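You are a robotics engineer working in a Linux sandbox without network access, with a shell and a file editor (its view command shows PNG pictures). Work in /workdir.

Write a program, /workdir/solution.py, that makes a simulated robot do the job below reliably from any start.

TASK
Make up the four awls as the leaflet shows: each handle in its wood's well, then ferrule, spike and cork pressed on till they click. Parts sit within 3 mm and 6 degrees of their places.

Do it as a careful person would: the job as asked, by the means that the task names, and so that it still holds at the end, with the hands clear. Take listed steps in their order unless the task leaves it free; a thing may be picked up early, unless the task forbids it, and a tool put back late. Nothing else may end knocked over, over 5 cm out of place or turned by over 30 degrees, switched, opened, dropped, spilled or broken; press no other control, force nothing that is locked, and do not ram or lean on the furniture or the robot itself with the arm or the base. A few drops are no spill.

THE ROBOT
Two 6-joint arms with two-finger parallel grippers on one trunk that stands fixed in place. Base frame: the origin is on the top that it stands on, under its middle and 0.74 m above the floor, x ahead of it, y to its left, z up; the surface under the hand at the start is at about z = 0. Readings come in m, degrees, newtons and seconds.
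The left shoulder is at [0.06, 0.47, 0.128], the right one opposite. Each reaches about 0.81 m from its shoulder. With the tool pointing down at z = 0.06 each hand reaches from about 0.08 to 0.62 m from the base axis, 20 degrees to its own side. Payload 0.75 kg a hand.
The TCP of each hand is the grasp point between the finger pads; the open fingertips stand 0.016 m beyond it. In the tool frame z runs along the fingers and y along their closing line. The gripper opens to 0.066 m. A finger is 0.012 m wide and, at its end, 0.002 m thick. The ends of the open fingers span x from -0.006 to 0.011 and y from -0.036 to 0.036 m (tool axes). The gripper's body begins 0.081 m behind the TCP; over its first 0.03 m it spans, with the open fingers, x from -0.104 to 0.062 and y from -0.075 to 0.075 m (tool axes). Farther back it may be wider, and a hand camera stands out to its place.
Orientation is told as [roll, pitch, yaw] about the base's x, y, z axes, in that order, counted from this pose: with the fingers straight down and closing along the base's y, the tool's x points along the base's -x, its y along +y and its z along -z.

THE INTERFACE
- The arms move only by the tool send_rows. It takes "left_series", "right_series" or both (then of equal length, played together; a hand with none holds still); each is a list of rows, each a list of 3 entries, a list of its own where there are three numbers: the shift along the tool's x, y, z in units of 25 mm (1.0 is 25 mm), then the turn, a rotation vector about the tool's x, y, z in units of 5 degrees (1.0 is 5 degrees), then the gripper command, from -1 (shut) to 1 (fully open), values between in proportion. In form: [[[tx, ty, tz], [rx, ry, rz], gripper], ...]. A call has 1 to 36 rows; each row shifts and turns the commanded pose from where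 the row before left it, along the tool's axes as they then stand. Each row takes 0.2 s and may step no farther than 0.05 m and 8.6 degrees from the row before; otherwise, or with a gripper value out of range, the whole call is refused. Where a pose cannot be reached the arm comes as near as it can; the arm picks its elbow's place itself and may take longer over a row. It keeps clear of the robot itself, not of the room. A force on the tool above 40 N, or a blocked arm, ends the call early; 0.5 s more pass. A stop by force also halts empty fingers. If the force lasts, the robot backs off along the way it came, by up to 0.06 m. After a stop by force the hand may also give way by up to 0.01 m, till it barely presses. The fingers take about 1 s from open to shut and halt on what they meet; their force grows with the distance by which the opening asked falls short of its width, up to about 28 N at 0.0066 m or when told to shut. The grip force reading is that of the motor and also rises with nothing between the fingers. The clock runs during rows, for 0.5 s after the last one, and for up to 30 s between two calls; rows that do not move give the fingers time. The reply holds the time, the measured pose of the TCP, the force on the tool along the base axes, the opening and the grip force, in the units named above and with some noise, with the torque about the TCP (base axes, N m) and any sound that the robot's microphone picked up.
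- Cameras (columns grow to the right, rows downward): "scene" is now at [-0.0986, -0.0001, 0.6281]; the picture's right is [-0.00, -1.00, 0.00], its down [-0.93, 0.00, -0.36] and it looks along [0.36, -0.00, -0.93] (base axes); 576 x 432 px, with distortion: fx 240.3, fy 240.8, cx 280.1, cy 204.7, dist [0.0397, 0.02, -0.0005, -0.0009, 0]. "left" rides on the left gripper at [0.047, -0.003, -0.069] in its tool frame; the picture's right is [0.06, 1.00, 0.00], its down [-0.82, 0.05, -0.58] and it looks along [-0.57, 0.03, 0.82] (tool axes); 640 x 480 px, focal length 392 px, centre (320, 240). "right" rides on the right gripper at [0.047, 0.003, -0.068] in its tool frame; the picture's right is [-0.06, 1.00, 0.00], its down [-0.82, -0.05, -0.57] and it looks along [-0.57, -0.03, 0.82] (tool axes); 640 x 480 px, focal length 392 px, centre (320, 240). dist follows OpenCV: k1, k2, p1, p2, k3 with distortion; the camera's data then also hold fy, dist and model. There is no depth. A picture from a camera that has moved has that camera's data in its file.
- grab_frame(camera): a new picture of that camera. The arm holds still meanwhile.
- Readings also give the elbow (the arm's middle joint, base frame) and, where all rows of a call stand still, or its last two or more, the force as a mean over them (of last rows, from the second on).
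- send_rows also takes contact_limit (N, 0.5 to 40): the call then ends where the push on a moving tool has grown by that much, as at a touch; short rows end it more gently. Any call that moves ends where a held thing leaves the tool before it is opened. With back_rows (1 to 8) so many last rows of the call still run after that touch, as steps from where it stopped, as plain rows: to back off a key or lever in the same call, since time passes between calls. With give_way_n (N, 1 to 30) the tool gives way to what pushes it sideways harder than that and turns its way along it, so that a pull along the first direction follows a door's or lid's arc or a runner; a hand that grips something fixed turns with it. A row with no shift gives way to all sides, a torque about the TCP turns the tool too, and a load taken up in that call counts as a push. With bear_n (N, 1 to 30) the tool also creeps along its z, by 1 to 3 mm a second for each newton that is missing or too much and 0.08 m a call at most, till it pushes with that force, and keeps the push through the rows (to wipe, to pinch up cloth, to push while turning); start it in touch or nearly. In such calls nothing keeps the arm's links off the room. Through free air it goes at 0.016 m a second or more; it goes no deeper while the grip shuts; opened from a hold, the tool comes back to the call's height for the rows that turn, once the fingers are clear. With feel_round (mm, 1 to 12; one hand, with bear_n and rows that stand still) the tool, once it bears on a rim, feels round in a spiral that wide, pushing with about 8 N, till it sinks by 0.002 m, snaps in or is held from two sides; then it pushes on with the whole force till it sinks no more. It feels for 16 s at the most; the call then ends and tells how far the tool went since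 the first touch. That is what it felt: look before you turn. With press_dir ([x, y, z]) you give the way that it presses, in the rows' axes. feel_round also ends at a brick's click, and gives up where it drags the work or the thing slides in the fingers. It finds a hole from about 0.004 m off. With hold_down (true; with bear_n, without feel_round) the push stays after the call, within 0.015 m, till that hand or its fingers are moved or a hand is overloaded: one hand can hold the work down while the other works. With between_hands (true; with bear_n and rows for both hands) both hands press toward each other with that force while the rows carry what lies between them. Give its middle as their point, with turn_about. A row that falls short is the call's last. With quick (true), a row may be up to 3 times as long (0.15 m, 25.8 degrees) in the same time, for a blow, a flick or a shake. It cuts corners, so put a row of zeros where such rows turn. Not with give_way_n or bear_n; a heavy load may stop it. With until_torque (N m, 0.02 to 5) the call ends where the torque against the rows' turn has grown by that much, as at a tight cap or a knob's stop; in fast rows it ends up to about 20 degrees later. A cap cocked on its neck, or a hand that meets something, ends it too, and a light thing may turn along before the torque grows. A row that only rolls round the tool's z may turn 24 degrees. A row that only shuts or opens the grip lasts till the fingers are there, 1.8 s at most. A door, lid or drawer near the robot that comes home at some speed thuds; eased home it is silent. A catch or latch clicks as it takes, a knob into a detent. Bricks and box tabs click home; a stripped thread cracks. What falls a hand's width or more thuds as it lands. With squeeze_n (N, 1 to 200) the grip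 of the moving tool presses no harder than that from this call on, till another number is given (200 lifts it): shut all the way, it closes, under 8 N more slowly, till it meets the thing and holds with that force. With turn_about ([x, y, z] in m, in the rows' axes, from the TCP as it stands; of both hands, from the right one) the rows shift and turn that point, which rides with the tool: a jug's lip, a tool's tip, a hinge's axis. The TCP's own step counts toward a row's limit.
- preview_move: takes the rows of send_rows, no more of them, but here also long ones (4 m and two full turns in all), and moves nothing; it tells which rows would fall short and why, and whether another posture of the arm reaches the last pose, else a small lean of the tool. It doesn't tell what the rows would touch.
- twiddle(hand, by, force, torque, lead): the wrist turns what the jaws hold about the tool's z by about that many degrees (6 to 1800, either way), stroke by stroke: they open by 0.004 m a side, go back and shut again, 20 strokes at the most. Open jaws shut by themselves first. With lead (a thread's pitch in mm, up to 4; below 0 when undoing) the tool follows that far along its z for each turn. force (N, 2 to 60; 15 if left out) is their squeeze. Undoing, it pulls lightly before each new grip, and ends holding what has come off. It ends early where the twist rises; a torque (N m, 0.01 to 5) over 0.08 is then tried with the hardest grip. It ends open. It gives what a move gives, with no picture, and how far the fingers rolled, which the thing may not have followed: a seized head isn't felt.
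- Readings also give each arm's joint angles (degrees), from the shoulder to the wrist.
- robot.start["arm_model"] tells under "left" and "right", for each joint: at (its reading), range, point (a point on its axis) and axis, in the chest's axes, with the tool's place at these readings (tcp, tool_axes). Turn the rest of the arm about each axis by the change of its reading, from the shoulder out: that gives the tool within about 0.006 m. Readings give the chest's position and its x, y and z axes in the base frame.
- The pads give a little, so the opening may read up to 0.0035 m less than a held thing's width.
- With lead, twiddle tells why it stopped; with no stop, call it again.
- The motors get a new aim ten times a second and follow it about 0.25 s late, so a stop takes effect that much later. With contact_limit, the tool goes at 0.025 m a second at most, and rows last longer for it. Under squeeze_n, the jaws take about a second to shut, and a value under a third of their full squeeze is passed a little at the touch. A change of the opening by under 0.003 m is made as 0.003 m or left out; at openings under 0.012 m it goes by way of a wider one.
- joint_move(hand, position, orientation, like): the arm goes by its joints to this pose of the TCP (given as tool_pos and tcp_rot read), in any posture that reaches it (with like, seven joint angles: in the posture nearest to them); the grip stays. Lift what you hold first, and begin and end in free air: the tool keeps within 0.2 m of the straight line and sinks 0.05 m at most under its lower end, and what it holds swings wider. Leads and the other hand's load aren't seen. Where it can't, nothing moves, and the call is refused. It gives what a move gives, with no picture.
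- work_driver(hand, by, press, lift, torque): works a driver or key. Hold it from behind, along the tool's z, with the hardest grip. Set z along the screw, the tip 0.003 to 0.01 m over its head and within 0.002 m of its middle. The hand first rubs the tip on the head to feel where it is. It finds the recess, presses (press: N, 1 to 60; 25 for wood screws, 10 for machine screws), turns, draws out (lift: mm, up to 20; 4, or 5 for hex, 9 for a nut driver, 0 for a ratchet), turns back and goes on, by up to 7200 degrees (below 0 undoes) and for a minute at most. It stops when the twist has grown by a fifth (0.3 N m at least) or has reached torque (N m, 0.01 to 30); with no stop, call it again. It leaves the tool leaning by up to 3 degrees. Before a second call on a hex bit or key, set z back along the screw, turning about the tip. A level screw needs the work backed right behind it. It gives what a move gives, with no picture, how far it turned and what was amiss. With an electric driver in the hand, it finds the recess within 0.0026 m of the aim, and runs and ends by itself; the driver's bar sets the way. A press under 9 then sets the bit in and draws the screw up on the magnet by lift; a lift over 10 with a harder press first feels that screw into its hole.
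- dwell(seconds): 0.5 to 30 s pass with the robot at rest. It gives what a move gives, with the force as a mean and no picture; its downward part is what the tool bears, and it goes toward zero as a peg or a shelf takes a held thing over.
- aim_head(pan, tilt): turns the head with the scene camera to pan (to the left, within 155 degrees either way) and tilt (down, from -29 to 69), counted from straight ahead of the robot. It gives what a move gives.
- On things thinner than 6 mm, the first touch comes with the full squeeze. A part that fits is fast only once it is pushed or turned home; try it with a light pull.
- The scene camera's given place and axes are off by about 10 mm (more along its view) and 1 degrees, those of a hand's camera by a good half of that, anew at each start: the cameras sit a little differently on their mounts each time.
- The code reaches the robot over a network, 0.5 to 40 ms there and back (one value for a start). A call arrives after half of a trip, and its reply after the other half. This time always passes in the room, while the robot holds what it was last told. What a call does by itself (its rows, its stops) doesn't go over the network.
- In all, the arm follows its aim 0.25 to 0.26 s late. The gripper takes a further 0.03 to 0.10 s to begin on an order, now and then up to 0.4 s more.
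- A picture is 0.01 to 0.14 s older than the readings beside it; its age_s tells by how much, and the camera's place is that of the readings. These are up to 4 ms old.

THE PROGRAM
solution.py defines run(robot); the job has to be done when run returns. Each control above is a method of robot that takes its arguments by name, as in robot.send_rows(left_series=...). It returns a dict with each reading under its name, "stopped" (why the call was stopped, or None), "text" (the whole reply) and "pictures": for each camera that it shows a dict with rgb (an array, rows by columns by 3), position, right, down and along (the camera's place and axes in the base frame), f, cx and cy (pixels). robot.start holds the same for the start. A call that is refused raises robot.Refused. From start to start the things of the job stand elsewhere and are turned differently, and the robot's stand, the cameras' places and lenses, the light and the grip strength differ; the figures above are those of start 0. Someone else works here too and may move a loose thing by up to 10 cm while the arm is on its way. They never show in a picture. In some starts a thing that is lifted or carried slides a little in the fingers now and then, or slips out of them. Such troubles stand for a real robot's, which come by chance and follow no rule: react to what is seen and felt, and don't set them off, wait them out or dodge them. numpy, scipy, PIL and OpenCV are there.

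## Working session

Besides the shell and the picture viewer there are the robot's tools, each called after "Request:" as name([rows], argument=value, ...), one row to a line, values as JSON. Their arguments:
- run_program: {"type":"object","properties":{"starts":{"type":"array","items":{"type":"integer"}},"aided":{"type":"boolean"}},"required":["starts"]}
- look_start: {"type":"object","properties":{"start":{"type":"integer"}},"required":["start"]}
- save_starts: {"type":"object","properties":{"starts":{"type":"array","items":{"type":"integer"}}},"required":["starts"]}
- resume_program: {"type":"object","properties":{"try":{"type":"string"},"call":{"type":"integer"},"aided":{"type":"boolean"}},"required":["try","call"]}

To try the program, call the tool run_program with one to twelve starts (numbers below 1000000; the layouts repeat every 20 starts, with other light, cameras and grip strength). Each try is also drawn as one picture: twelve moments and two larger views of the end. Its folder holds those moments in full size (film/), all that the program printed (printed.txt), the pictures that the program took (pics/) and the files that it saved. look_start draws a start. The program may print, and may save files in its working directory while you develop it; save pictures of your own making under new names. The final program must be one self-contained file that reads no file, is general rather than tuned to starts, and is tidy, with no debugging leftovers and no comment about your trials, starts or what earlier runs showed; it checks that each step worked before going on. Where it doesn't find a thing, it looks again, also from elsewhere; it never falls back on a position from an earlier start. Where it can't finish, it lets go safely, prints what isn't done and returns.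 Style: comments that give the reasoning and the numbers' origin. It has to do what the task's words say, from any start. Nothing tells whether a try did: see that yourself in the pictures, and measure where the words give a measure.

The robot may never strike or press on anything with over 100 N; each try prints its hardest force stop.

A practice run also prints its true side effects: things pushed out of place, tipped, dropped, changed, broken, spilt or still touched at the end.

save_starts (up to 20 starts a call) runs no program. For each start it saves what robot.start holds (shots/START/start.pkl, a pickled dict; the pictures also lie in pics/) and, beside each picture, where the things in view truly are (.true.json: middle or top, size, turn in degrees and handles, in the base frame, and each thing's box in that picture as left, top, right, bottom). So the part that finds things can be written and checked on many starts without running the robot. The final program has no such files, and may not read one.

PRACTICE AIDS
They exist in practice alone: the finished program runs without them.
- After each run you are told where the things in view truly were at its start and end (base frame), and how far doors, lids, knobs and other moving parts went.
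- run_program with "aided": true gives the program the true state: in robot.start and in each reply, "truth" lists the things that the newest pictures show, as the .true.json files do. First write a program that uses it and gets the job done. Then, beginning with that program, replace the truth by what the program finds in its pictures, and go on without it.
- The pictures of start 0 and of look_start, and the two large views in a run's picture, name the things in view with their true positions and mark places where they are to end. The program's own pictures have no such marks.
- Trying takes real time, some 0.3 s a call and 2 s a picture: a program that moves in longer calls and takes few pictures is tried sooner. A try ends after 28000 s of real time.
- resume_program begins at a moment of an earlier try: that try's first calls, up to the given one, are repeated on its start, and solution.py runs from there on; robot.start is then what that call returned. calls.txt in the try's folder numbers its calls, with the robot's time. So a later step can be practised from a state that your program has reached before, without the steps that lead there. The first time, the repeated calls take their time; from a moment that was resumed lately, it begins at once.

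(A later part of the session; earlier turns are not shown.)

```bash
cd /workdir && cat head.txt && cat tail.txt && cat src/i_job.py
```

```text
"""Makes up four awls: each handle in its wood's well, then ferrule, spike and cork pressed on till they click.

The holes leave about half a millimetre of play, while the arms' readings are off by millimetres and degrees. So:
- The head's camera only finds the rack and the leaflet. The rack then serves as a target for calibrating both
  arms, and its labels are read to tell which well takes which wood.
- The hands' cameras find the parts by colour and silhouette, and place them by fitting their outlines to the
  pictures. A held part and its hole are fitted in the same picture, so that the hand's error cancels.
- The joints are soft and have friction. Their commands allow for that, and contact is felt as a stall.
- Each step is checked: a grip by the opening, an entry by the depth reached, a press by its click. After a
  setback the program looks again and goes on from what it sees.
"""



def run(robot):
    Job(robot).run()


# ---------------------------------------------------------------- the job

class Job:
    """Works through the leaflet. Every move is chosen from what the bench holds at that moment, so
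    after a setback the work simply goes on from what is seen."""

    def __init__(self, robot):
        self.robot, self.bench = robot, Bench(robot)
        self.room, self.planner = self.bench.room, Planner(self.bench)
        self.ways, self.deliveries = [], 0  # for the held part: where it may go, and how often that has been tried

    @contextmanager
    def attempt(self, arm, T):
        """A pose stays on the planner's list of failures unless the work at it goes through."""
        self.planner.failed.append((arm, T))
        yield
        self.planner.failed.pop()

    # ---- the hand's moves

    def approach(self, arm, part, T, opening, gap=0.0):
        """Brings the empty hand to a pose at a part, or a gap above it, looking twice on the way. Returns the
        pose as corrected."""
        arm.set_opening(opening, wait=False)
        self.room.travel(arm, shifted(T, 0.09 * way_back(T)))
        station = (apply(T, PAD) - part.world[:3, 3]) @ part.world[:3, 2] * UP
        for far in (True, False):
            before = part.world
            self.bench.see(arm, part, far)
            R = rotation_onto(before[:3, 2], part.world[:3, 2]) if not part.on_end else np.eye(3)
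            moved = pose(apply(part.world, station), R) @ pose(-apply(before, station)) @ T
            note('approach', part.kind.name, far, twist_to(T, moved) * TW)  #D
            if (length(twist_to(T, moved).reshape(2, 3)) > [0.015, 15 * DEG]).any():
                raise Setback(f"the {part.kind.name} was not where it had been")
            T = off_ground(moved, opening, part)
            if far:
                way = arm.solve(np.array([shifted(T, back * way_back(T)) for back in (0, 0.03, 0.06)]))
                skip = self.bench.company(part.parent) + [part]
                if self.room.clearance(arm, way, opening, skip, landing=True).min() < -1.5 * MM:
                    raise Setback(f"something stood in the way to the {part.kind.name}")
            arm.slide(shifted(T, 0.03 * way_back(T) if far else gap * UP))
        for _ in range(2):
            pad, goal = apply(arm.hand.T, PAD), apply(T, PAD) + gap * UP
            note('trim', (goal - pad) / MM)  #D
            if length(goal - pad) < 1.2 * MM:  # every move errs by about half of that
                break
            arm.trim(pad, goal)
        return T

    def withdraw(self, arm, opening):
        arm.set_opening(opening)
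        arm.held = None
        arm.slide(0.06 * way_back(arm.hand.T))

    def leave(self, arm, part):
        """Withdraws from a part, and if it sits in something, sees afresh that both stand as they should."""
        self.withdraw(arm, max(part.kind.opening, arm.opening + LEEWAY))
        if part.parent:
            arm.sighted.clear()
            self.bench.see(arm, part, far=False)
        elif part.makeshift:
            self.find_again(arm, part)

    def find_again(self, arm, part):
        """After a makeshift move, any sight of the part counts for more than where it was meant to go."""
        part.range, part.shifts = 1, part.shifts + 1
        self.bench.notice(arm, self.bench.look(arm), keen=True)

    def take(self, arm, part, T, opening):
        kind, depth = part.kind, self.planner.resting(part).depth
        pad = apply(self.approach(arm, part, T, opening), PAD)
        # The hand's height is less sure than a lying spike is thick, so the tips feel for the table.
        if kind is SPIKES and abs(part.slope) < 3 * DEG:
            if arm.feel_down(apply(arm.hand.T, PAD), pad - 8 * MM * UP):
                arm.relax()
                part.T = shifted(part.T, (apply(arm.hand.T, PAD)[2] - pad[2] + 0.8 * MM) * UP)
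        arm.set_opening(0)
        note('grip', kind.name, arm.opening / MM)  #D
        if not part.fits(arm.opening):
            self.withdraw(arm, opening)
            raise Setback(f"the fingers missed the {kind.name}")
        # The pads have centred it between them.
        part.attach(arm.hand)
        axis, pad = part.T[:3, 2], apply(part.T, UP * apply(inverse(part.T), PAD))
        part.T = pose(pad * [1, 0, 1], rotation_onto(axis, axis * [1, 0, 1])) @ pose(-pad) @ part.T
        part.hold, part.seated, arm.held = part.T, False, part
        arm.slide((depth + HOVER) * UP, step=0.005)
        arm.slide(way_in(arm.hand.T))
        self.size_up(arm)

    def drag(self, part):
        """Draws a part along the table, where it cannot fall however it sits in the fingers."""
        arm, T, opening, shift = self.planner.choose_drag(part)
        with self.attempt(arm, T):
            self.approach(arm, part, T, opening)
            arm.set_opening(0)
            note('pinch', arm.opening / MM)  #D
            arm.slide(shift + 2 * MM * UP, step=0.005)
            part.T = shifted(part.T, shift)
            self.withdraw(arm, opening)
        self.find_again(arm, part)

    def fetch(self, plan):
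        """Takes a part as planned, or else does something to bring it within reach."""
        part, arm, T, opening = plan.part, plan.arm, plan.T, plan.part.kind.opening
        self.ways, self.deliveries, part.makeshift = plan.ways, 0, not arm
        if part.makeshift:
            if part.parent or part.shifts >= 4:
                raise Setback(f"the {part.kind.name} was out of reach")
            if part.on_end or not part.kind.long:
                return self.drag(part)
            arm, T, opening = self.planner.choose_makeshift(part)
        with self.attempt(arm, T):
            self.take(arm, part, T, opening)

    def straighten(self):
        """Sets a wedged awl upright by its topmost part. Tells whether there was one."""
        for handle in self.bench.of_kind(HANDLES):
            if handle.wedged:
                top = max(self.bench.riders(handle), key=lambda part: STEPS.index(part.kind))
                arm, T = self.planner.choose_pinch(top)
                with self.attempt(arm, T):
                    self.approach(arm, top, T, top.kind.opening)
                    arm.set_opening(0)
                    note('straighten', arm.opening / MM, handle.T[:2, 2] / DEG)  #D
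                    arm.slide(self.bench.rack.T @ self.bench.socket(handle.wood) @ inverse(handle.world) @ arm.hand.T, step=0.003)
                    handle.wedged = False
                    self.leave(arm, top)
                return True
        return False

    def over(self, arm, stop, height):
        """The tool pose that holds the part in line with its stop, at a height over the mouth."""
        T, axis = arm.held.world, UP if stop.parent else stop.world[:3, 2]
        return pose(stop.mouth + height * UP, rotation_onto(T[:3, 2], axis)) @ pose(-T[:3, 3]) @ arm.hand.T

    def size_up(self, arm, base=None):
        """Looks at the held part, and at the awl or block that it is to go in."""
        picture = self.bench.look(arm)
        if isinstance(base, Part):
            self.bench.see_base(arm, picture, base)
            note('base', base.T[:3, 3] / MM, base.T[:2, 2] / DEG)  #D
        if not arm.held.makeshift:
            self.bench.see_held(arm, picture)
        if not arm.held.fits(arm.opening):
            raise Setback(f"the {arm.held.kind.name} was not between the fingers")
        return picture

    def insert(self, arm, stop):
        """Lines the part up and dips it in. One picture tells least along its line of sight, so further tries go that way."""
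        part, further = arm.held, 0
        for offset in (0, 0, 1.5, -1.5, 3, -3):
            picture = self.size_up(arm, stop.parent)
            for _ in range(2):
                note('line up', (stop.mouth + HOVER * UP - part.world[:3, 3]) / MM, 'axis', part.world[:2, 2] / DEG)  #D
                near = length(stop.mouth + HOVER * UP - part.world[:3, 3]) < 3 * MM
                if near and angle_between(part.world[:3, 2], UP) < 2 * DEG:
                    break
                arm.slide(self.over(arm, stop, HOVER))
                picture = self.size_up(arm, stop.parent)
            aim = stop.mouth + (further + offset * MM) * unit((part.world[:3, 3] - picture.eye) * [1, 1, 0])
            for _ in range(3):
                if length((aim - part.world[:3, 3])[:2]) > 0.8 * MM:
                    arm.trim(part.world[:3, 3], aim + 0.8 * HOVER * UP)
                    note('trimmed', (part.world[:3, 3] - aim) / MM)  #D
            # A spike that seems to have slid may have swung instead, and then its foot is that much higher than it seems.
            slid = length(apply(arm.hand.T, PAD) - part.world[:3, 3]) - SPIKES.station
            proof = 4 * MM + (part.kind is SPIKES) * np.clip(slid - 1 * MM, 0, 12 * MM)
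            arm.feel_down(part.world[:3, 3], aim - (proof + 2 * MM) * UP)
            note('dipped', offset, further / MM, (part.world[:3, 3] - aim) / MM, self.robot.last[arm.side + '_force'])  #D
            self.size_up(arm)
            foot, pad = part.world[:3, 3], apply(arm.hand.T, PAD)
            sunk = stop.mouth[2] - foot[2]
            note('dipped seen', (foot - stop.mouth) / MM, proof / MM)  #D
            if sunk > proof:
                return
            # A foot that seems to be below the rim on which it stands is nearer to the camera than it seems.
            further = np.clip(0.5 * sunk, -1.2 * MM, 1.2 * MM)
            if part.kind is SPIKES and abs(sunk) > 3 * MM:
                true_foot = picture.on_level(picture.project(foot)[0], stop.mouth[2])
                part.world = pose(true_foot, rotation_onto(pad - foot, pad - true_foot)) @ pose(-foot) @ part.world
                part.hold, further = part.T, 0
            arm.trim(part.world[:3, 3], aim + HOVER * UP)
        raise Setback(f"the {part.kind.name} would not go in")

    def lower(self, arm, stop):
        """Lowers the part until it is borne. In a hole that must be at about the right height: beside a spike,
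        a cork goes down just as easily."""
        part, rest = arm.held, stop.world[:3, 3]
        if stop.parent and part.world[2, 3] > rest[2] + 7 * MM:
            arm.slide(self.over(arm, stop, 5 * MM - stop.depth), step=0.004)
            note('lowered', (part.world[:3, 3] - rest) / MM, self.robot.last[arm.side + '_force'])  #D
        borne = arm.feel_down(part.world[:3, 3], rest - (7 if stop.parent else 12) * MM * UP)
        arm.relax()
        if stop.parent and not (borne and part.world[2, 3] - rest[2] < 5 * MM + 0.1 * stop.depth):
            arm.slide((stop.mouth[2] + HOVER - part.world[2, 3]) * UP, step=0.004)
            raise Setback(f"the {part.kind.name} did not come to rest in its place")

    def deliver(self, arm, stop, T):
        """Takes the held part to a stop and leaves it there."""
        part, kind, clicks = arm.held, arm.held.kind, arm.clicks
        self.room.travel(arm, shifted(T, (stop.depth + HOVER) * UP + way_in(T)))
        hold = part.T
        picture = self.size_up(arm, stop.parent)
        if (length(twist_to(hold, part.T).reshape(2, 3)) > [0.012, 8 * DEG]).any():
            raise Setback(f"the {kind.name} slid in the fingers")
        if not stop.parent:
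            self.bench.notice(arm, picture, keen=False)
            if any(length(other.middle - stop.mouth) < 0.025 for other in self.bench.parts):
                raise Setback("the place for setting down was taken")
        arm.slide(self.over(arm, stop, HOVER))
        if stop.parent:
            self.insert(arm, stop)
        else:
            self.size_up(arm)
        self.lower(arm, stop)
        part.parent, part.T, part.range = stop.parent, stop.T, 0.2
        part.clicked = arm.clicks > clicks and bool(self.bench.company(stop.parent))
        part.seated = stop.final or part.clicked
        self.leave(arm, part)

    def press(self, part):
        """Presses a part that sits on its awl till it clicks."""
        kind = part.kind
        arm, T, point, opening = self.planner.choose_press(part)
        clicks, gap = arm.clicks, 0 if kind is SPIKES else 3 * MM
        with self.attempt(arm, T):
            T = self.approach(arm, part, T, opening, gap)
            if kind is SPIKES:
                arm.set_opening(0)
                note('grip', kind.name, arm.opening / MM)  #D
            else:
                arm.feel_down(apply(arm.hand.T, point), apply(T, point) - 7 * MM * UP)
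            # The stiffest, the ferrule, takes 15 to 24 N on top of the joints' friction.
            part.presses += arm.clicks == clicks and arm.press(apply(arm.hand.T, point), 30, 7 * MM)
            part.clicked = arm.clicks > clicks
            if part.presses == 2 and kind is FERRULES:  # it clicks only one way up, and after a fall that cannot be seen
                part.T, part.seated, part.presses = part.turned_over(), False, 0
            elif part.presses == 2:
                print(f"The {kind.name} of the {part.parent.wood.lower()} awl will go no farther, but no click was heard.")
                part.clicked = True
            if kind is not SPIKES:
                arm.slide(6 * MM * UP)
            self.leave(arm, part)
            if not part.clicked:
                raise Setback(f"the {kind.name} did not click")

    # ---- the order of things

    def goals(self, kind, parts, early):
        """Where parts may go to stay. Spikes fill the wells from the far end, so that an empty handle
        nearer to the block can pass them from one arm to the other."""
        if kind is HANDLES:
            return [Stop(kind, self.bench.socket(part.wood), self.bench.rack, True, part.wood) for part in parts]
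        handles = self.bench.wanting(SPIKES if early else kind)
        if kind is SPIKES:
            handles = [max(handles, key=lambda handle: length(handle.middle - parts[0].middle))]
        return [Stop(kind, pose(UP * kind.home), handle, True) for handle in handles]

    def put_down(self):
        """Takes a held part to its next stop, or after three failures to any relay, to be gripped anew. Tells
        whether there was one."""
        for arm in self.bench.arms:
            if arm.held:
                self.deliveries += 1
                stop, T = self.planner.choose_stop(arm, self.ways if self.deliveries <= 3 else [])
                with self.attempt(arm, T):
                    self.deliver(arm, stop, T)
                return True
        return False

    def advance(self, kind, early=False):
        """Does the next thing toward fitting all parts of a kind, or if early toward having them where they
        can be reached later. Tells whether there was any."""
        bench = self.bench
        if self.put_down() or self.straighten():
            return True
        seated = [part for part in bench.of_kind(kind) if part.seated]
        for part in seated:
            if not part.clicked and kind is not HANDLES:
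                self.press(part)
                return True

        def spare():
            placed = [part.wood for part in seated if part.wood]
            return [part for part in bench.of_kind(kind) if not part.seated and part.wood not in placed]

        wanted = 4 - len(seated) if kind is HANDLES else len(bench.wanting(SPIKES if early else kind))
        # A part that has just gone missing is sought at once, lest the hand land on it.
        near = bench.last_place.pop(kind, None)
        bench.search(lambda: len(spare()) >= wanted, near, 12 if near is not None else 0)
        if not wanted or not bench.search(spare, near):
            return False
        parts = [part for part in spare() if kind is FERRULES and part.parent] or spare()  # one that is to come off goes first
        plan = self.planner.choose_grip(parts, self.goals(kind, parts, early), early)
        if plan:
            self.fetch(plan)
        return bool(plan)

    def inspect(self):
        """Looks once more at each cork that is on, and so at its awl."""
        if self.straighten():
            return True
        for cork in [part for part in self.bench.of_kind(CORKS) if part.clicked]:
            arm, T, _, opening = self.planner.choose_press(cork)
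            with self.attempt(arm, T):
                self.room.travel(arm, shifted(T, 0.09 * way_back(T)))
                self.bench.see(arm, cork, far=True)

    def recover(self):
        """Finds out whether a held part is still there, and lifts the hands clear."""
        for arm in self.bench.arms:
            try:
                if arm.held:
                    arm.set_opening(0)
                    if not arm.held.fits(arm.opening):
                        self.bench.forget(arm.held)
                        arm.held = None
                elif arm.grip == -1:
                    arm.set_opening(arm.opening + 0.014)
                if arm.hand.T[2, 3] < 0.2:
                    arm.slide(0.04 * UP)
                arm.get_in_step()
            except (Setback, self.robot.Refused) as trouble:
                print("While backing off:", trouble)

    def persist(self, step, patience):
        """Repeats a step until it has nothing more to do, or has failed too often."""
        while patience:
            try:
                if not step():
                    return True
            except Exception as trouble:  # besides setbacks: a refused call, or a fit with nothing to go on
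                print("Setback:", trouble)
                isinstance(trouble, Setback) or traceback.print_exc(file=sys.stdout)  #D
                note('SETBACK', trouble)  #D
                patience -= 1
                self.recover()
        return False

    def survey(self, most):
        self.bench.search(lambda: all(len(self.bench.of_kind(kind)) >= 4 for kind in STEPS), most=most)

    def work(self):
        self.persist(lambda: self.survey(25), 3)
        for kind in STEPS:
            if kind is SPIKES:
                self.persist(lambda: self.survey(25), 3)
                self.persist(lambda: self.advance(CORKS, early=True), 6)
            self.persist(lambda: self.advance(kind), 12)
        self.persist(self.inspect, 4)

    def undone(self):
        done = {(part.parent.wood if part.clicked else part.wood, part.kind)
                for part in self.bench.parts if part.clicked or (part.seated and part.kind is HANDLES)}
        return [f"the {kind.name} of the {wood.lower()} awl" for kind in STEPS for wood in WOODS if (wood, kind) not in done]

    def run(self):
        if self.persist(self.bench.draw_back, 3) and self.persist(self.bench.prepare, 3):
            self.work()
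            if self.undone():
                self.work()
        self.ways = []
        self.persist(self.put_down, 4)
        for arm in self.bench.arms:
            self.persist(lambda: self.room.park(arm), 3)
        print("Not done: " + ", ".join(self.undone()) if self.undone() else "All four awls are made up.")
```

```bash
cd /workdir && cat src/f_find.py
```

```text
# ---------------------------------------------------------------- finding things

def props_among(bodies):
    """The rack and the block: a fallen part may lie on these, or lean on them."""
    return [body for body in bodies if body.shape in (RACK, BLOCK)]


def ground(props, places):
    """The height of the table, or of the prop that stands there. What merely touches a prop's side is not on it."""
    heights = np.zeros(places.shape[:-1])
    for body in props:
        over = body.shape.solids[0].distance(apply(inverse(body.world), places * [1, 1, 0] + 0.01 * UP)) < -1.5 * MM
        heights[over] = RACK_HEIGHT if body.shape is RACK else BLOCK_HEIGHT
    return heights


LEEWAY = 0.014  # the fingers open this much wider than a part on their way to it and from it


class Kind:
    """What a sort of thing is like. Measures are given in mm along its axis, from its foot.

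    colour: the middle and half the range of what Backdrop measures on it. areas: the least and the
    most that it covers in a view (square mm). balls: (station, radius) of balls that cover it.
    lying: the slope of its axis (degrees) when on its side.
    station, width: where it is gripped, and the opening that is read there. entry, home: the height
    over the handle's foot at which its foot meets the awl (or the well), and at which it is seated.
    pinches: (station, width) of the places at which a long part can be pinched off the table."""

    def __init__(self, name, shape, colour, areas, balls=(), lying=None, station=0, width=0, entry=0, home=0, pinches=()):
        self.name, self.shape, self.colour, self.areas, self.lying = name, shape, np.array(colour), areas, lying
        self.balls = np.array([[0, 0, s, r] for s, r in balls]).reshape(-1, 4) * MM
        self.station, self.width, self.entry, self.home = np.array([station, width, entry, home]) * MM
        self.middle = np.vstack(shape.pieces).mean(0)
        self.opening = self.width + LEEWAY
        self.pinches, self.long = np.array(pinches) * MM, bool(pinches)

    def laid(self, place, azimuth, slope):
        """Touching the table, with its middle over a place and its axis rising toward the azimuth by the slope."""
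        R = about(Z, azimuth) @ about(Y, np.pi / 2 - slope)
        return pose([*(place - R @ self.middle)[:2], -self.shape.lowest(pose(R=R))], R)

    def on_side(self, place, azimuth):
        return self.laid(place, azimuth, self.lying * DEG)

    def toppled(self, eye, point, azimuth, props):
        """How it rests on its side among props, with its middle on the line of sight through a point:
        it takes the slope at which its middle can sink lowest."""
        ray = (point - eye) / (point - eye)[2]
        heights, slopes = np.arange(55, 0, -1) * MM, np.radians(np.arange(-60, 61))[:, None]
        places = eye + np.outer(heights - eye[2], ray)
        below = ground(props, places[:, None] + np.arange(-60, 61)[:, None] * MM * heading(azimuth))
        radius, station = (self.shape.flank - [0, self.middle[2]]).T
        out, up = station * np.cos(slopes) + radius * np.sin(slopes), station * np.sin(slopes) - radius * np.cos(slopes)
        lifts = (below[:, np.round(out / MM).astype(int) + 60] - up).max(2)  # by place and slope
        lifts = lifts[np.argmax(lifts.min(1) >= heights)]
        R = about(Z, azimuth) @ about(Y, np.pi / 2 - slopes[lifts.argmin(), 0])
        return pose(eye + (lifts.min() - eye[2]) * ray - R @ self.middle, R)

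    def rests(self, picture, pixel, fallen, props, like=None):
        """The poses in which it can rest with its middle at a pixel, as it was laid out or else after a fall.
        Corks are laid out on their sides, all else upright. With like, only those in line with that pose, in finer steps."""
        if self is HOLDER:
            place = picture.on_level(pixel, self.middle[2]) * [1, 1, 0]
            return [pose(place, about(Z, a)) for a in np.radians(np.arange(-90, 90, 8))]
        step = (4 if self is SPIKES else 18) * DEG
        azimuths = np.arange(0, np.pi * (1 + self.long), step)
        if like is not None:
            azimuths = azimuth_of(like[:3, 2]) + np.add.outer([0, np.pi], step * np.linspace(-2, 2, 17)).ravel()
        level = ground(props, picture.on_level(pixel[None], RACK_HEIGHT + self.shape.radius))[0]
        if fallen == (self is CORKS):
            return [pose(picture.on_level(pixel, level + self.middle[2]) - self.middle)]
        place = picture.on_level(pixel, level + self.shape.radius)
        if not self.long:
            return [shifted(self.on_side(place, a), level * UP) for a in azimuths]
        # Seen along its length, a spike cannot be told from a fleck on the mat.
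        poses = [self.toppled(picture.eye, place, a, props) for a in azimuths]
        return [T for T in poses if self is HANDLES or like is not None or abs(T[:3, 2] @ unit(place - picture.eye)) < 0.85]


HANDLES = Kind("handle", HANDLE, [(0, 0.5, 0), (0.8, 0.4, 0.5)], (500, 9000),
               [(12, 18.5), (28, 18.5), (44, 14.5), (60, 13), (74, 9)], -10, 75, 11.5, 22.2, 0,
               [(22, 33), (55, 21), (75, 11.5)])
FERRULES = Kind("ferrule", FERRULE, [(-0.15, 0.33, -0.4), (0.37, 0.08, 0.24)], (50, 900), [(7, 10.5)], 0, 9, 15.8, 80, 66)
SPIKES = Kind("spike", SPIKE, [(0, 0.2, 0), (1, 0.2, 0.2)], (100, 900), [(s, 4) for s in range(2, 92, 8)], 0, 40, 3.7, 80, 56,
              [(s, 3.7) for s in range(7, 80, 17)])
CORKS = Kind("cork", CORK, [(0.54, 0.34, -0.24), (0.26, 0.08, 0.08)], (120, 1300), [(6, 10.5), (18, 10)], -3, 16, 14.6, 148, 133)
STEPS = (HANDLES, FERRULES, SPIKES, CORKS)  # in the leaflet's order
HOLDER = Kind("spike block", BLOCK, [(0.55, 0.38, -0.28), (0.3, 0.12, 0.12)], (4500, 20000))
# The words on the labels, and each wood's colour as Backdrop measures it.
WOODS = {"BLACKWOOD": (-0.7, 0.21, -0.02), "BOXWOOD": (0.54, 0.37, -0.57), "PADAUK": (0.25, 0.9, -0.2),
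         "PURPLEHEART": (-0.22, 0.63, 0.37)}
TABLE_LO, TABLE_HI = np.array([-0.1, -0.5]), np.array([0.68, 0.64])  # the part of the table that the arms reach


class Part(Body):
    """A thing of the job. Its parent is the hand that holds it, or the block or handle that it sits in."""

    def __init__(self, kind, T, parent=None, wood=None):
        super().__init__(kind.shape, T, parent)
        self.kind, self.wood, self.seated, self.clicked, self.wedged = kind, wood, False, False, False
        self.hold = None  # its pose in the hand, as gripped
        self.makeshift = False  # whether it was pinched just anyhow, to be laid down where it can be gripped
        self.range = 0  # how far off the camera was that placed it; a poor view counts as farther
        self.presses = self.shifts = 0  # how often it has been pressed with the full force, and moved for want of a grip
        self.doubts = 0  # how many pictures in a row have not shown it where it should be

    @property
    def middle(self):
        return apply(self.world, self.kind.middle)

    @property
    def slope(self):
        return float(np.pi / 2 - angle_between(self.world[:3, 2], UP))

    @property
    def on_end(self):
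        return abs(self.slope) > 75 * DEG

    def fits(self, opening):
        """Whether shut fingers that read this opening can have it between them."""
        width = self.kind.width
        return opening > width / 2 if self.makeshift else abs(opening - width) < min(2.5 * MM, width / 2)

    def turned_over(self):
        return self.T @ pose(self.shape.height * UP, about(Y, np.pi))

    def balls(self, T):
        return np.c_[apply(T, self.kind.balls[:, :3]), self.kind.balls[:, 3]]

    def attach(self, parent):
        T, self.parent = self.world, parent
        self.world = T

    def settle(self, eye, props):
        """Puts it exactly on what it rests on."""
        azimuth, level = azimuth_of(self.T[:3, 2]), ground(props, self.middle[None])[0] * UP
        if self.kind is HOLDER:
            self.T = pose(self.middle * [1, 1, 0], about(Z, azimuth_of(self.T[:3, 0])))
        elif self.on_end:
            self.T = shifted(self.kind.laid(self.middle, azimuth, np.sign(self.slope) * np.pi / 2), level)
        elif self.kind.long:
            self.T = self.kind.toppled(eye, self.middle, azimuth, props)
        else:
            self.T = shifted(self.kind.on_side(self.middle, azimuth), level)

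    def fit_on_table(self, picture, blockers):
        """Lays its outline on the picture's edges. A cork is tried both ways round, the block also at places along its length.
        A spike's streaks of gloss pass for edges anywhere along it, so it may only move sideways."""
        guesses, results, props = [self.T], [], props_among(blockers)
        if self.kind is HOLDER:
            guesses += [self.T @ pose([0, shift * MM, 0]) for shift in (-20, -10, 10, 20)]
        if self.kind is CORKS:
            guesses.append(self.turned_over())
        for self.T in guesses:
            self.settle(picture.eye, props)
            scale = picture.f * MM / length(self.middle - picture.eye)  # pixels per mm
            reaches = (10,) * (self.kind is HOLDER) + (max(4, 2 * scale), 3, 2, 2)
            for _ in range(2 if self.kind is HANDLES and not self.on_end else 1):  # its slope depends on its place
                doubt, axes = spread([4, 4, 0.6], [0.5, 0.5, 10]), about(Z, azimuth_of(self.T[:3, 2]))
                if self.kind is SPIKES:
                    doubt = spread([0.3, 2, 0.3], [5, 0.5, 2], axes, self.middle - self.T[:3, 3])
                elif not self.on_end:
                    doubt = spread([4, 4, 0.6], [5, 3 if self.kind is HANDLES else 1.5, 12], axes)
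                [quality], _ = fit([(picture, self)], [(self, self.T, doubt)], blockers, reaches)
                self.settle(picture.eye, props)
            results.append((quality.closeness, quality, self.T))
        # A handle that fits poorly may be propped up, by the rim of a well for instance.
        middle = self.middle
        for slope in np.radians([0, 15, 30, 45] if self.kind is HANDLES and not self.on_end and quality.share < 0.85 else []):
            self.T = pose(middle, axes @ about(Y, np.pi / 2 - slope)) @ pose(-self.kind.middle)
            doubt = spread(5, [5, 10, 12], axes, middle - self.T[:3, 3])
            [quality], _ = fit([(picture, self)], [(self, self.T, doubt)], blockers, (4 * scale, *reaches))
            results.append((quality.closeness - 0.12, quality, self.T))
        _, quality, self.T = max(results, key=lambda result: result[0])
        return quality._replace(share=quality.share + 0.15 * (self.kind is SPIKES))  # its underside mirrors the mat


class Backdrop:
    """Sorts a picture's pixels into bare table, known bodies, and what stands out from the table. With props,
    these count as table too, so that what has fallen on them stands out."""

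    def __init__(self, picture, bodies, balls, props):
        self.picture, self.props = picture, props
        grid = np.stack(np.meshgrid(*[np.arange(1.5, n, 4) for n in picture.size]), -1)
        spots = picture.on_level(grid.reshape(-1, 2), 0)
        rays = unit(picture.rays(grid.reshape(-1, 2)))
        free = (rays[:, 2] < -0.35) & ((spots[:, :2] > TABLE_LO) & (spots[:, :2] < TABLE_HI)).all(1)
        for *centre, radius in balls:
            free &= length(np.cross(rays, centre - picture.eye)) > radius
        bare = np.ones_like(free)
        for body in bodies:
            cells = bare if body in props else free
            cells[cells] = ~body.hides(picture.eye, spots[cells])
        self.free, bare = (cv2.resize(cv2.erode(cells.reshape(grid.shape[:2]).astype(np.uint8), np.ones((3, 3), np.uint8)),
                                      tuple(picture.size), interpolation=cv2.INTER_NEAREST) for cells in (free, bare))
        # Brightness of red, and red and blue against green, as logarithms: shadows leave the last two alone.
        shade = np.log(cv2.GaussianBlur(picture.rgb, (0, 0), 0.8) + 10)
        colour = shade[..., [0, 0, 2]] - shade[..., 1:2] * np.float32([0, 1, 1])
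        mat, wood = (np.median(colour[where][::7], 0) if where.any() else np.zeros(3)
                     for where in (self.free & bare > 0, self.free > bare))
        self.colour, wood = colour - mat, (wood - mat)[1:]
        hue = self.colour[..., 1:]
        off_mat = length(hue) + np.clip(-self.colour[..., 0] - 0.4, 0, 0.3) / 4  # blackwood has little colour, but is dark
        mix = np.clip(hue @ wood / (wood @ wood + 1e-6), 0, 1.3)  # at a prop's edge, wood and mat mix
        off_prop = length(hue - wood * mix[..., None])
        self.thing = np.clip((np.where(bare, off_mat, 1.5 * off_prop) - 0.06) / 0.14, 0, 1).astype(np.float32)

    def window(self, shape, T, margin):
        pixels, depth = self.picture.project(apply(T, np.vstack(shape.pieces)))
        corner = np.floor(pixels.min(0)).astype(int) - margin
        return corner, np.ceil(pixels.max(0)).astype(int) + margin - corner

    def crop(self, image, corner, size):
        return cv2.warpAffine(image, np.c_[np.eye(2), -corner], tuple(size), flags=cv2.INTER_NEAREST)

    def match(self, shape, T, reach):
        """Slides the silhouette over the picture. The score is how much it covers of things, less how
        much there is of them in a rim around it. Returns the best score and the pose for it."""
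        corner, size = self.window(shape, T, 6)
        inside = self.picture.silhouette(shape, T, corner, size)
        rim = cv2.dilate(inside, np.ones((11, 11), np.uint8)) - cv2.dilate(inside, np.ones((3, 3), np.uint8))
        free = self.crop(self.free, corner - reach, size + 2 * reach).astype(np.float32)
        thing = self.crop(self.thing, corner - reach, size + 2 * reach) * free
        (inner, seen), (outer, rim_seen) = [[cv2.matchTemplate(image, mask.astype(np.float32), cv2.TM_CCORR) / mask.sum()
                                             for image in (thing, free)] for mask in (inside, rim)]
        score = inner / np.maximum(seen, 0.75) - outer / np.maximum(rim_seen, 0.3) - 0.1 * (1 - seen)
        _, best, _, at = cv2.minMaxLoc(score)
        middle = apply(T, np.vstack(shape.pieces).mean(0))
        return best, shifted(T, self.picture.on_level(self.picture.project(middle)[0] + at - reach, middle[2]) - middle)

    def within(self, body):
        """The share of the body that is in view, how much of that stands out, and its colour."""
        corner, size = self.window(body.shape, body.world, 2)
        if size.max() > 2000:
            return 0, 0, np.zeros(3)
        inside = self.picture.silhouette(body.shape, body.world, corner, size) > 0
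        seen = inside & (self.crop(self.free, corner, size) > 0)
        if not seen.any():
            return 0, 0, np.zeros(3)
        thing, colour = (self.crop(image, corner, size)[seen] for image in (self.thing, self.colour))
        return seen.sum() / inside.sum(), thing.mean(), np.median(colour, 0)

    def lengthwise(self, T, blockers):
        """Shifts a spike along itself, or turns it end for end, to suit how wide it stands out at each millimetre.
        Returns the pose, and how clearly that way round is the better one: an end in plain view counts 1.5 to 2."""
        stations, aside = np.arange(-25, 118) * MM, np.arange(-4.5, 5, 0.5)[:, None] * MM
        axis = apply(T, np.outer(stations, UP))
        pixels = self.picture.project(axis[:, None] + aside * unit(np.cross(T[:3, 2], T[:3, 3] - self.picture.eye)))[0]
        shown = self.picture.inside(pixels).all(1) & self.picture.sample(pixels, self.free)[:, 5:-5].all(1)
        for body in props_among(blockers):
            shown &= ~body.hides(self.picture.eye, axis)
        if shown[25:-25].sum() < 20:
            return T, 0
        width = self.picture.sample(pixels, self.thing).sum(1)
        width /= np.median(width[25:-25][shown[25:-25]]) + 1e-6
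        shifts, (radius, station), ways = np.arange(-20, 21) * MM, SPIKE.flank.T, []
        for way, along in ((pose(), stations), (pose(SPIKE.height * UP, about(Y, np.pi)), SPIKE.height - stations)):
            # Blur makes its taper look less thin than it is.
            misses = (np.interp(along - shifts[:, None], station, (radius / SPIKE.radius) ** 0.7, 0, 0) - width) ** 2 @ shown
            k = (misses + (shifts / 0.03) ** 2).argmin()
            ways.append((misses[k], T @ way @ pose(shifts[k] * UP)))
        (less, T), (more, _) = sorted(ways, key=lambda way: way[0])
        return T, more - less

    def explain(self, body):
        mask = self.picture.silhouette(body.shape, body.world, np.zeros(2), self.picture.size)
        self.free[cv2.dilate(mask, np.ones((5, 5), np.uint8)) > 0] = 0

    def blobs(self):
        """Middles, half sizes (pixels) and areas (square mm, across the line of sight) of what stands out."""
        mask = ((self.thing > 0.7) & (self.free > 0)).astype(np.uint8)
        mask = cv2.morphologyEx(mask, cv2.MORPH_OPEN, np.ones((3, 3), np.uint8))
        _, _, stats, middles = cv2.connectedComponentsWithStats(mask)
        for box, middle in zip(stats[1:], middles[1:]):
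            place = self.picture.on_level(middle, 0.01)
            area = box[4] * (self.picture.project(place)[1] / self.picture.f / MM) ** 2
            if area > 50 and self.in_range(place if area < 1000 else self.picture.on_level(middle, 0.035), self.picture.eye):
                yield middle, box[2:4] // 2, area

    @staticmethod
    def in_range(places, eye):
        """Small parts are told apart up to 0.45 m away, and looking down by 35 degrees or more."""
        return length(places - eye) < min(0.45, eye[2] / np.sin(35 * DEG))

    def recognise(self, kind, fallen, pixel, reach, blockers):
        """Tries a thing near a pixel. Returns a merit and the thing, if silhouette, colour and edges
        agree. The mat's own pale flecks score up to 0.7 as small parts."""
        T, clarity = None, 1
        for reach in (reach, 12, 4) if fallen and kind.long else (reach,):  # how it rests depends on where it is found
            guesses = kind.rests(self.picture, pixel, fallen, self.props, T)
            score, T = max((self.match(kind.shape, T, reach) for T in guesses), key=lambda result: result[0])
            if score < 0.25:
                return 0, None
            if kind is SPIKES:  # it is so thin that blur takes something off its score
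                score, (T, clarity) = score + 0.15, self.lengthwise(T, blockers)
            pixel = self.picture.project(apply(T, kind.middle))[0]
        part = Part(kind, T)
        seen, _, colour = self.within(part)
        if seen < 0.65 or clarity < 1 or score < (0.68 if kind in (FERRULES, CORKS) else 0.55) + (1 - seen) / 2:
            return 0, None
        if (np.abs(colour - kind.colour[0]) > 1.8 * kind.colour[1]).any():
            return 0, None
        quality = part.fit_on_table(self.picture, blockers)
        if kind is HANDLES:  # light changes the brightness more than the hue
            misfit, part.wood = min((length((colour - WOODS[wood]) * [0.5, 1, 1]), wood) for wood in WOODS)
            if misfit > 0.3:
                return 0, None
        part.range = length(part.middle - self.picture.eye) + 1 - seen
        part.dbg = (score, seen, colour, quality)  #D
        least = 0.9 if kind is HOLDER else 0.6  # slid along its length, the block still has 0.8 of its edges right
        return (score + quality.closeness, part) if quality.share > least and score + quality.share > 1.45 else (0, None)

    def discover(self, options, blockers):
        """The things that explain the blobs. The largest go first, since they may touch smaller ones.
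        Each option is a kind, whether it has fallen, and a handicap if that is unlikely."""
        found, tried = [], []
        while len(tried) < 30:
            fresh = [blob for blob in self.blobs() if all(length(blob[0] - other) > 2 for other in tried)]
            if not fresh:
                break
            pixel, half, area = max(fresh, key=lambda blob: blob[2])
            tried.append(pixel)
            best, thing = 1.1, None
            for kind, fallen, handicap in options:
                # A ferrule can pass for a cork; no other kinds are mistaken for each other.
                rival = not thing or thing.kind in (kind, CORKS)
                if rival and kind.areas[0] < area < kind.areas[1] and not (handicap and best > 1.6):
                    merit, part = self.recognise(kind, fallen, pixel, 4 + half // 2, blockers + found)
                    if merit - handicap > best:
                        best, thing = merit - handicap, part
                        part.range += handicap
            if thing:
                found.append(thing)
                self.explain(thing)
        return found


def lettering(word, size):
    ink = cv2.putText(np.zeros((120, 900), np.uint8), word, (10, 90), cv2.FONT_HERSHEY_SIMPLEX, 3, 255, 12)
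    x, y, width, height = cv2.boundingRect(ink)
    return cv2.resize(ink[y:y + height, x:x + width].astype(np.float32), size, interpolation=cv2.INTER_AREA)


def read_labels(picture, rack, blockers):
    """For each well, how like each wood's name its label is; zeros where the label is not in clear view."""
    likeness = np.zeros((4, 4))
    x, y = np.meshgrid(*[np.arange(half - 0.8 * MM, 0.8 * MM - half, -0.25 * MM) for half in LABEL_HALF], indexing="ij")
    for k, well in enumerate(WELLS):
        points = apply(rack.T, well + np.c_[x.ravel() + LABEL_AT[0], y.ravel(), 0 * x.ravel()])
        pixels, depth = picture.project(points)
        hidden = any(body.hides(picture.eye, points[::7]).any() for body in blockers)
        if picture.inside(pixels).all() and depth.max() < 0.36 and not hidden:  # a pixel is then under a millimetre
            grey = picture.sample(pixels.reshape(*x.shape, 2)).mean(2)
            ink = np.clip(1 - grey / np.percentile(grey, 85), 0, 1)
            columns, rows = (np.flatnonzero(inked >= 0.4 * inked.max()) for inked in (ink.max(0), ink.mean(1)))
            ink = cv2.GaussianBlur(ink[rows[0]:rows[-1] + 1, columns[0]:columns[-1] + 1], (0, 0), 1)
            for j, word in enumerate(WOODS):
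                model = cv2.GaussianBlur(lettering(word, ink.shape[::-1]), (0, 0), 2)
                likeness[k, j] = cv2.matchTemplate(ink, model, cv2.TM_CCOEFF_NORMED)[0, 0]
    return likeness


def find_rack(picture):
    """The rack and the leaflet behind it, roughly, from the head's picture: the rack is the bar of pale
    wood that best fills a box of its size. Returns None if there is none."""
    cell = 2 * MM
    x, y = np.meshgrid(np.arange(0.6, 0.05, -cell), np.arange(0.45, -0.45, -cell), indexing="ij")
    shade = np.log(picture.sample(picture.project(np.stack([x, y, 0 * x + RACK_HEIGHT], -1))[0]) + 8)
    red, green, _ = np.moveaxis(shade - np.median(shade, (0, 1)), -1, 0)
    wood = np.clip((red - green) / 0.4, 0, 1) * np.clip(red / 0.6, 0, 1)
    down, across = (np.mgrid[:185, :185] - 92) * cell
    results = []
    for yaw in np.radians(np.arange(-20, 21, 2)):
        beyond = np.maximum(np.abs(across * np.cos(yaw) - down * np.sin(yaw)) - 0.145,
                            np.abs(across * np.sin(yaw) + down * np.cos(yaw)) - 0.04)
        inside, rim = beyond < 0, (beyond >= 0) & (beyond < 0.02)
        _, score, _, (u, v) = cv2.minMaxLoc(cv2.filter2D(wood, -1, inside / inside.sum() - rim / rim.sum()))
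        results.append((score, pose([x[v, u], y[v, u], RACK_HEIGHT], about(Z, yaw))))
    score, T = max(results, key=lambda result: result[0])
    rack = Body(RACK, T)
    rack.T = picture.search(rack, [], 10, [T @ pose([0.012, 0, 0], about(Z, a * DEG)) for a in (-2, 0, 2)], blur=1.2)[1]
    leaflet = Body(LEAFLET, pose([0.16, 0, -RACK_HEIGHT]), rack)
    guesses = [leaflet.world @ pose(R=about(Z, a * DEG)) for a in range(-8, 9, 2)]
    sure, leaflet.world = picture.search(leaflet, [], 50, guesses, blur=2)
    for body in (rack, leaflet):
        level = body.world.copy()
        level[2, 3] = RACK_HEIGHT if body is rack else 0
        reaches = (3, 2, 2) if body is rack else (6, 4, 3, 2, 2)
        fit([(picture, body)], [(body, level, spread([20, 20, 0.1], [0.1, 0.1, 3]))], [], reaches)
    return (rack.T, leaflet.T) if score > 0.3 and sure > 0.5 else None
```

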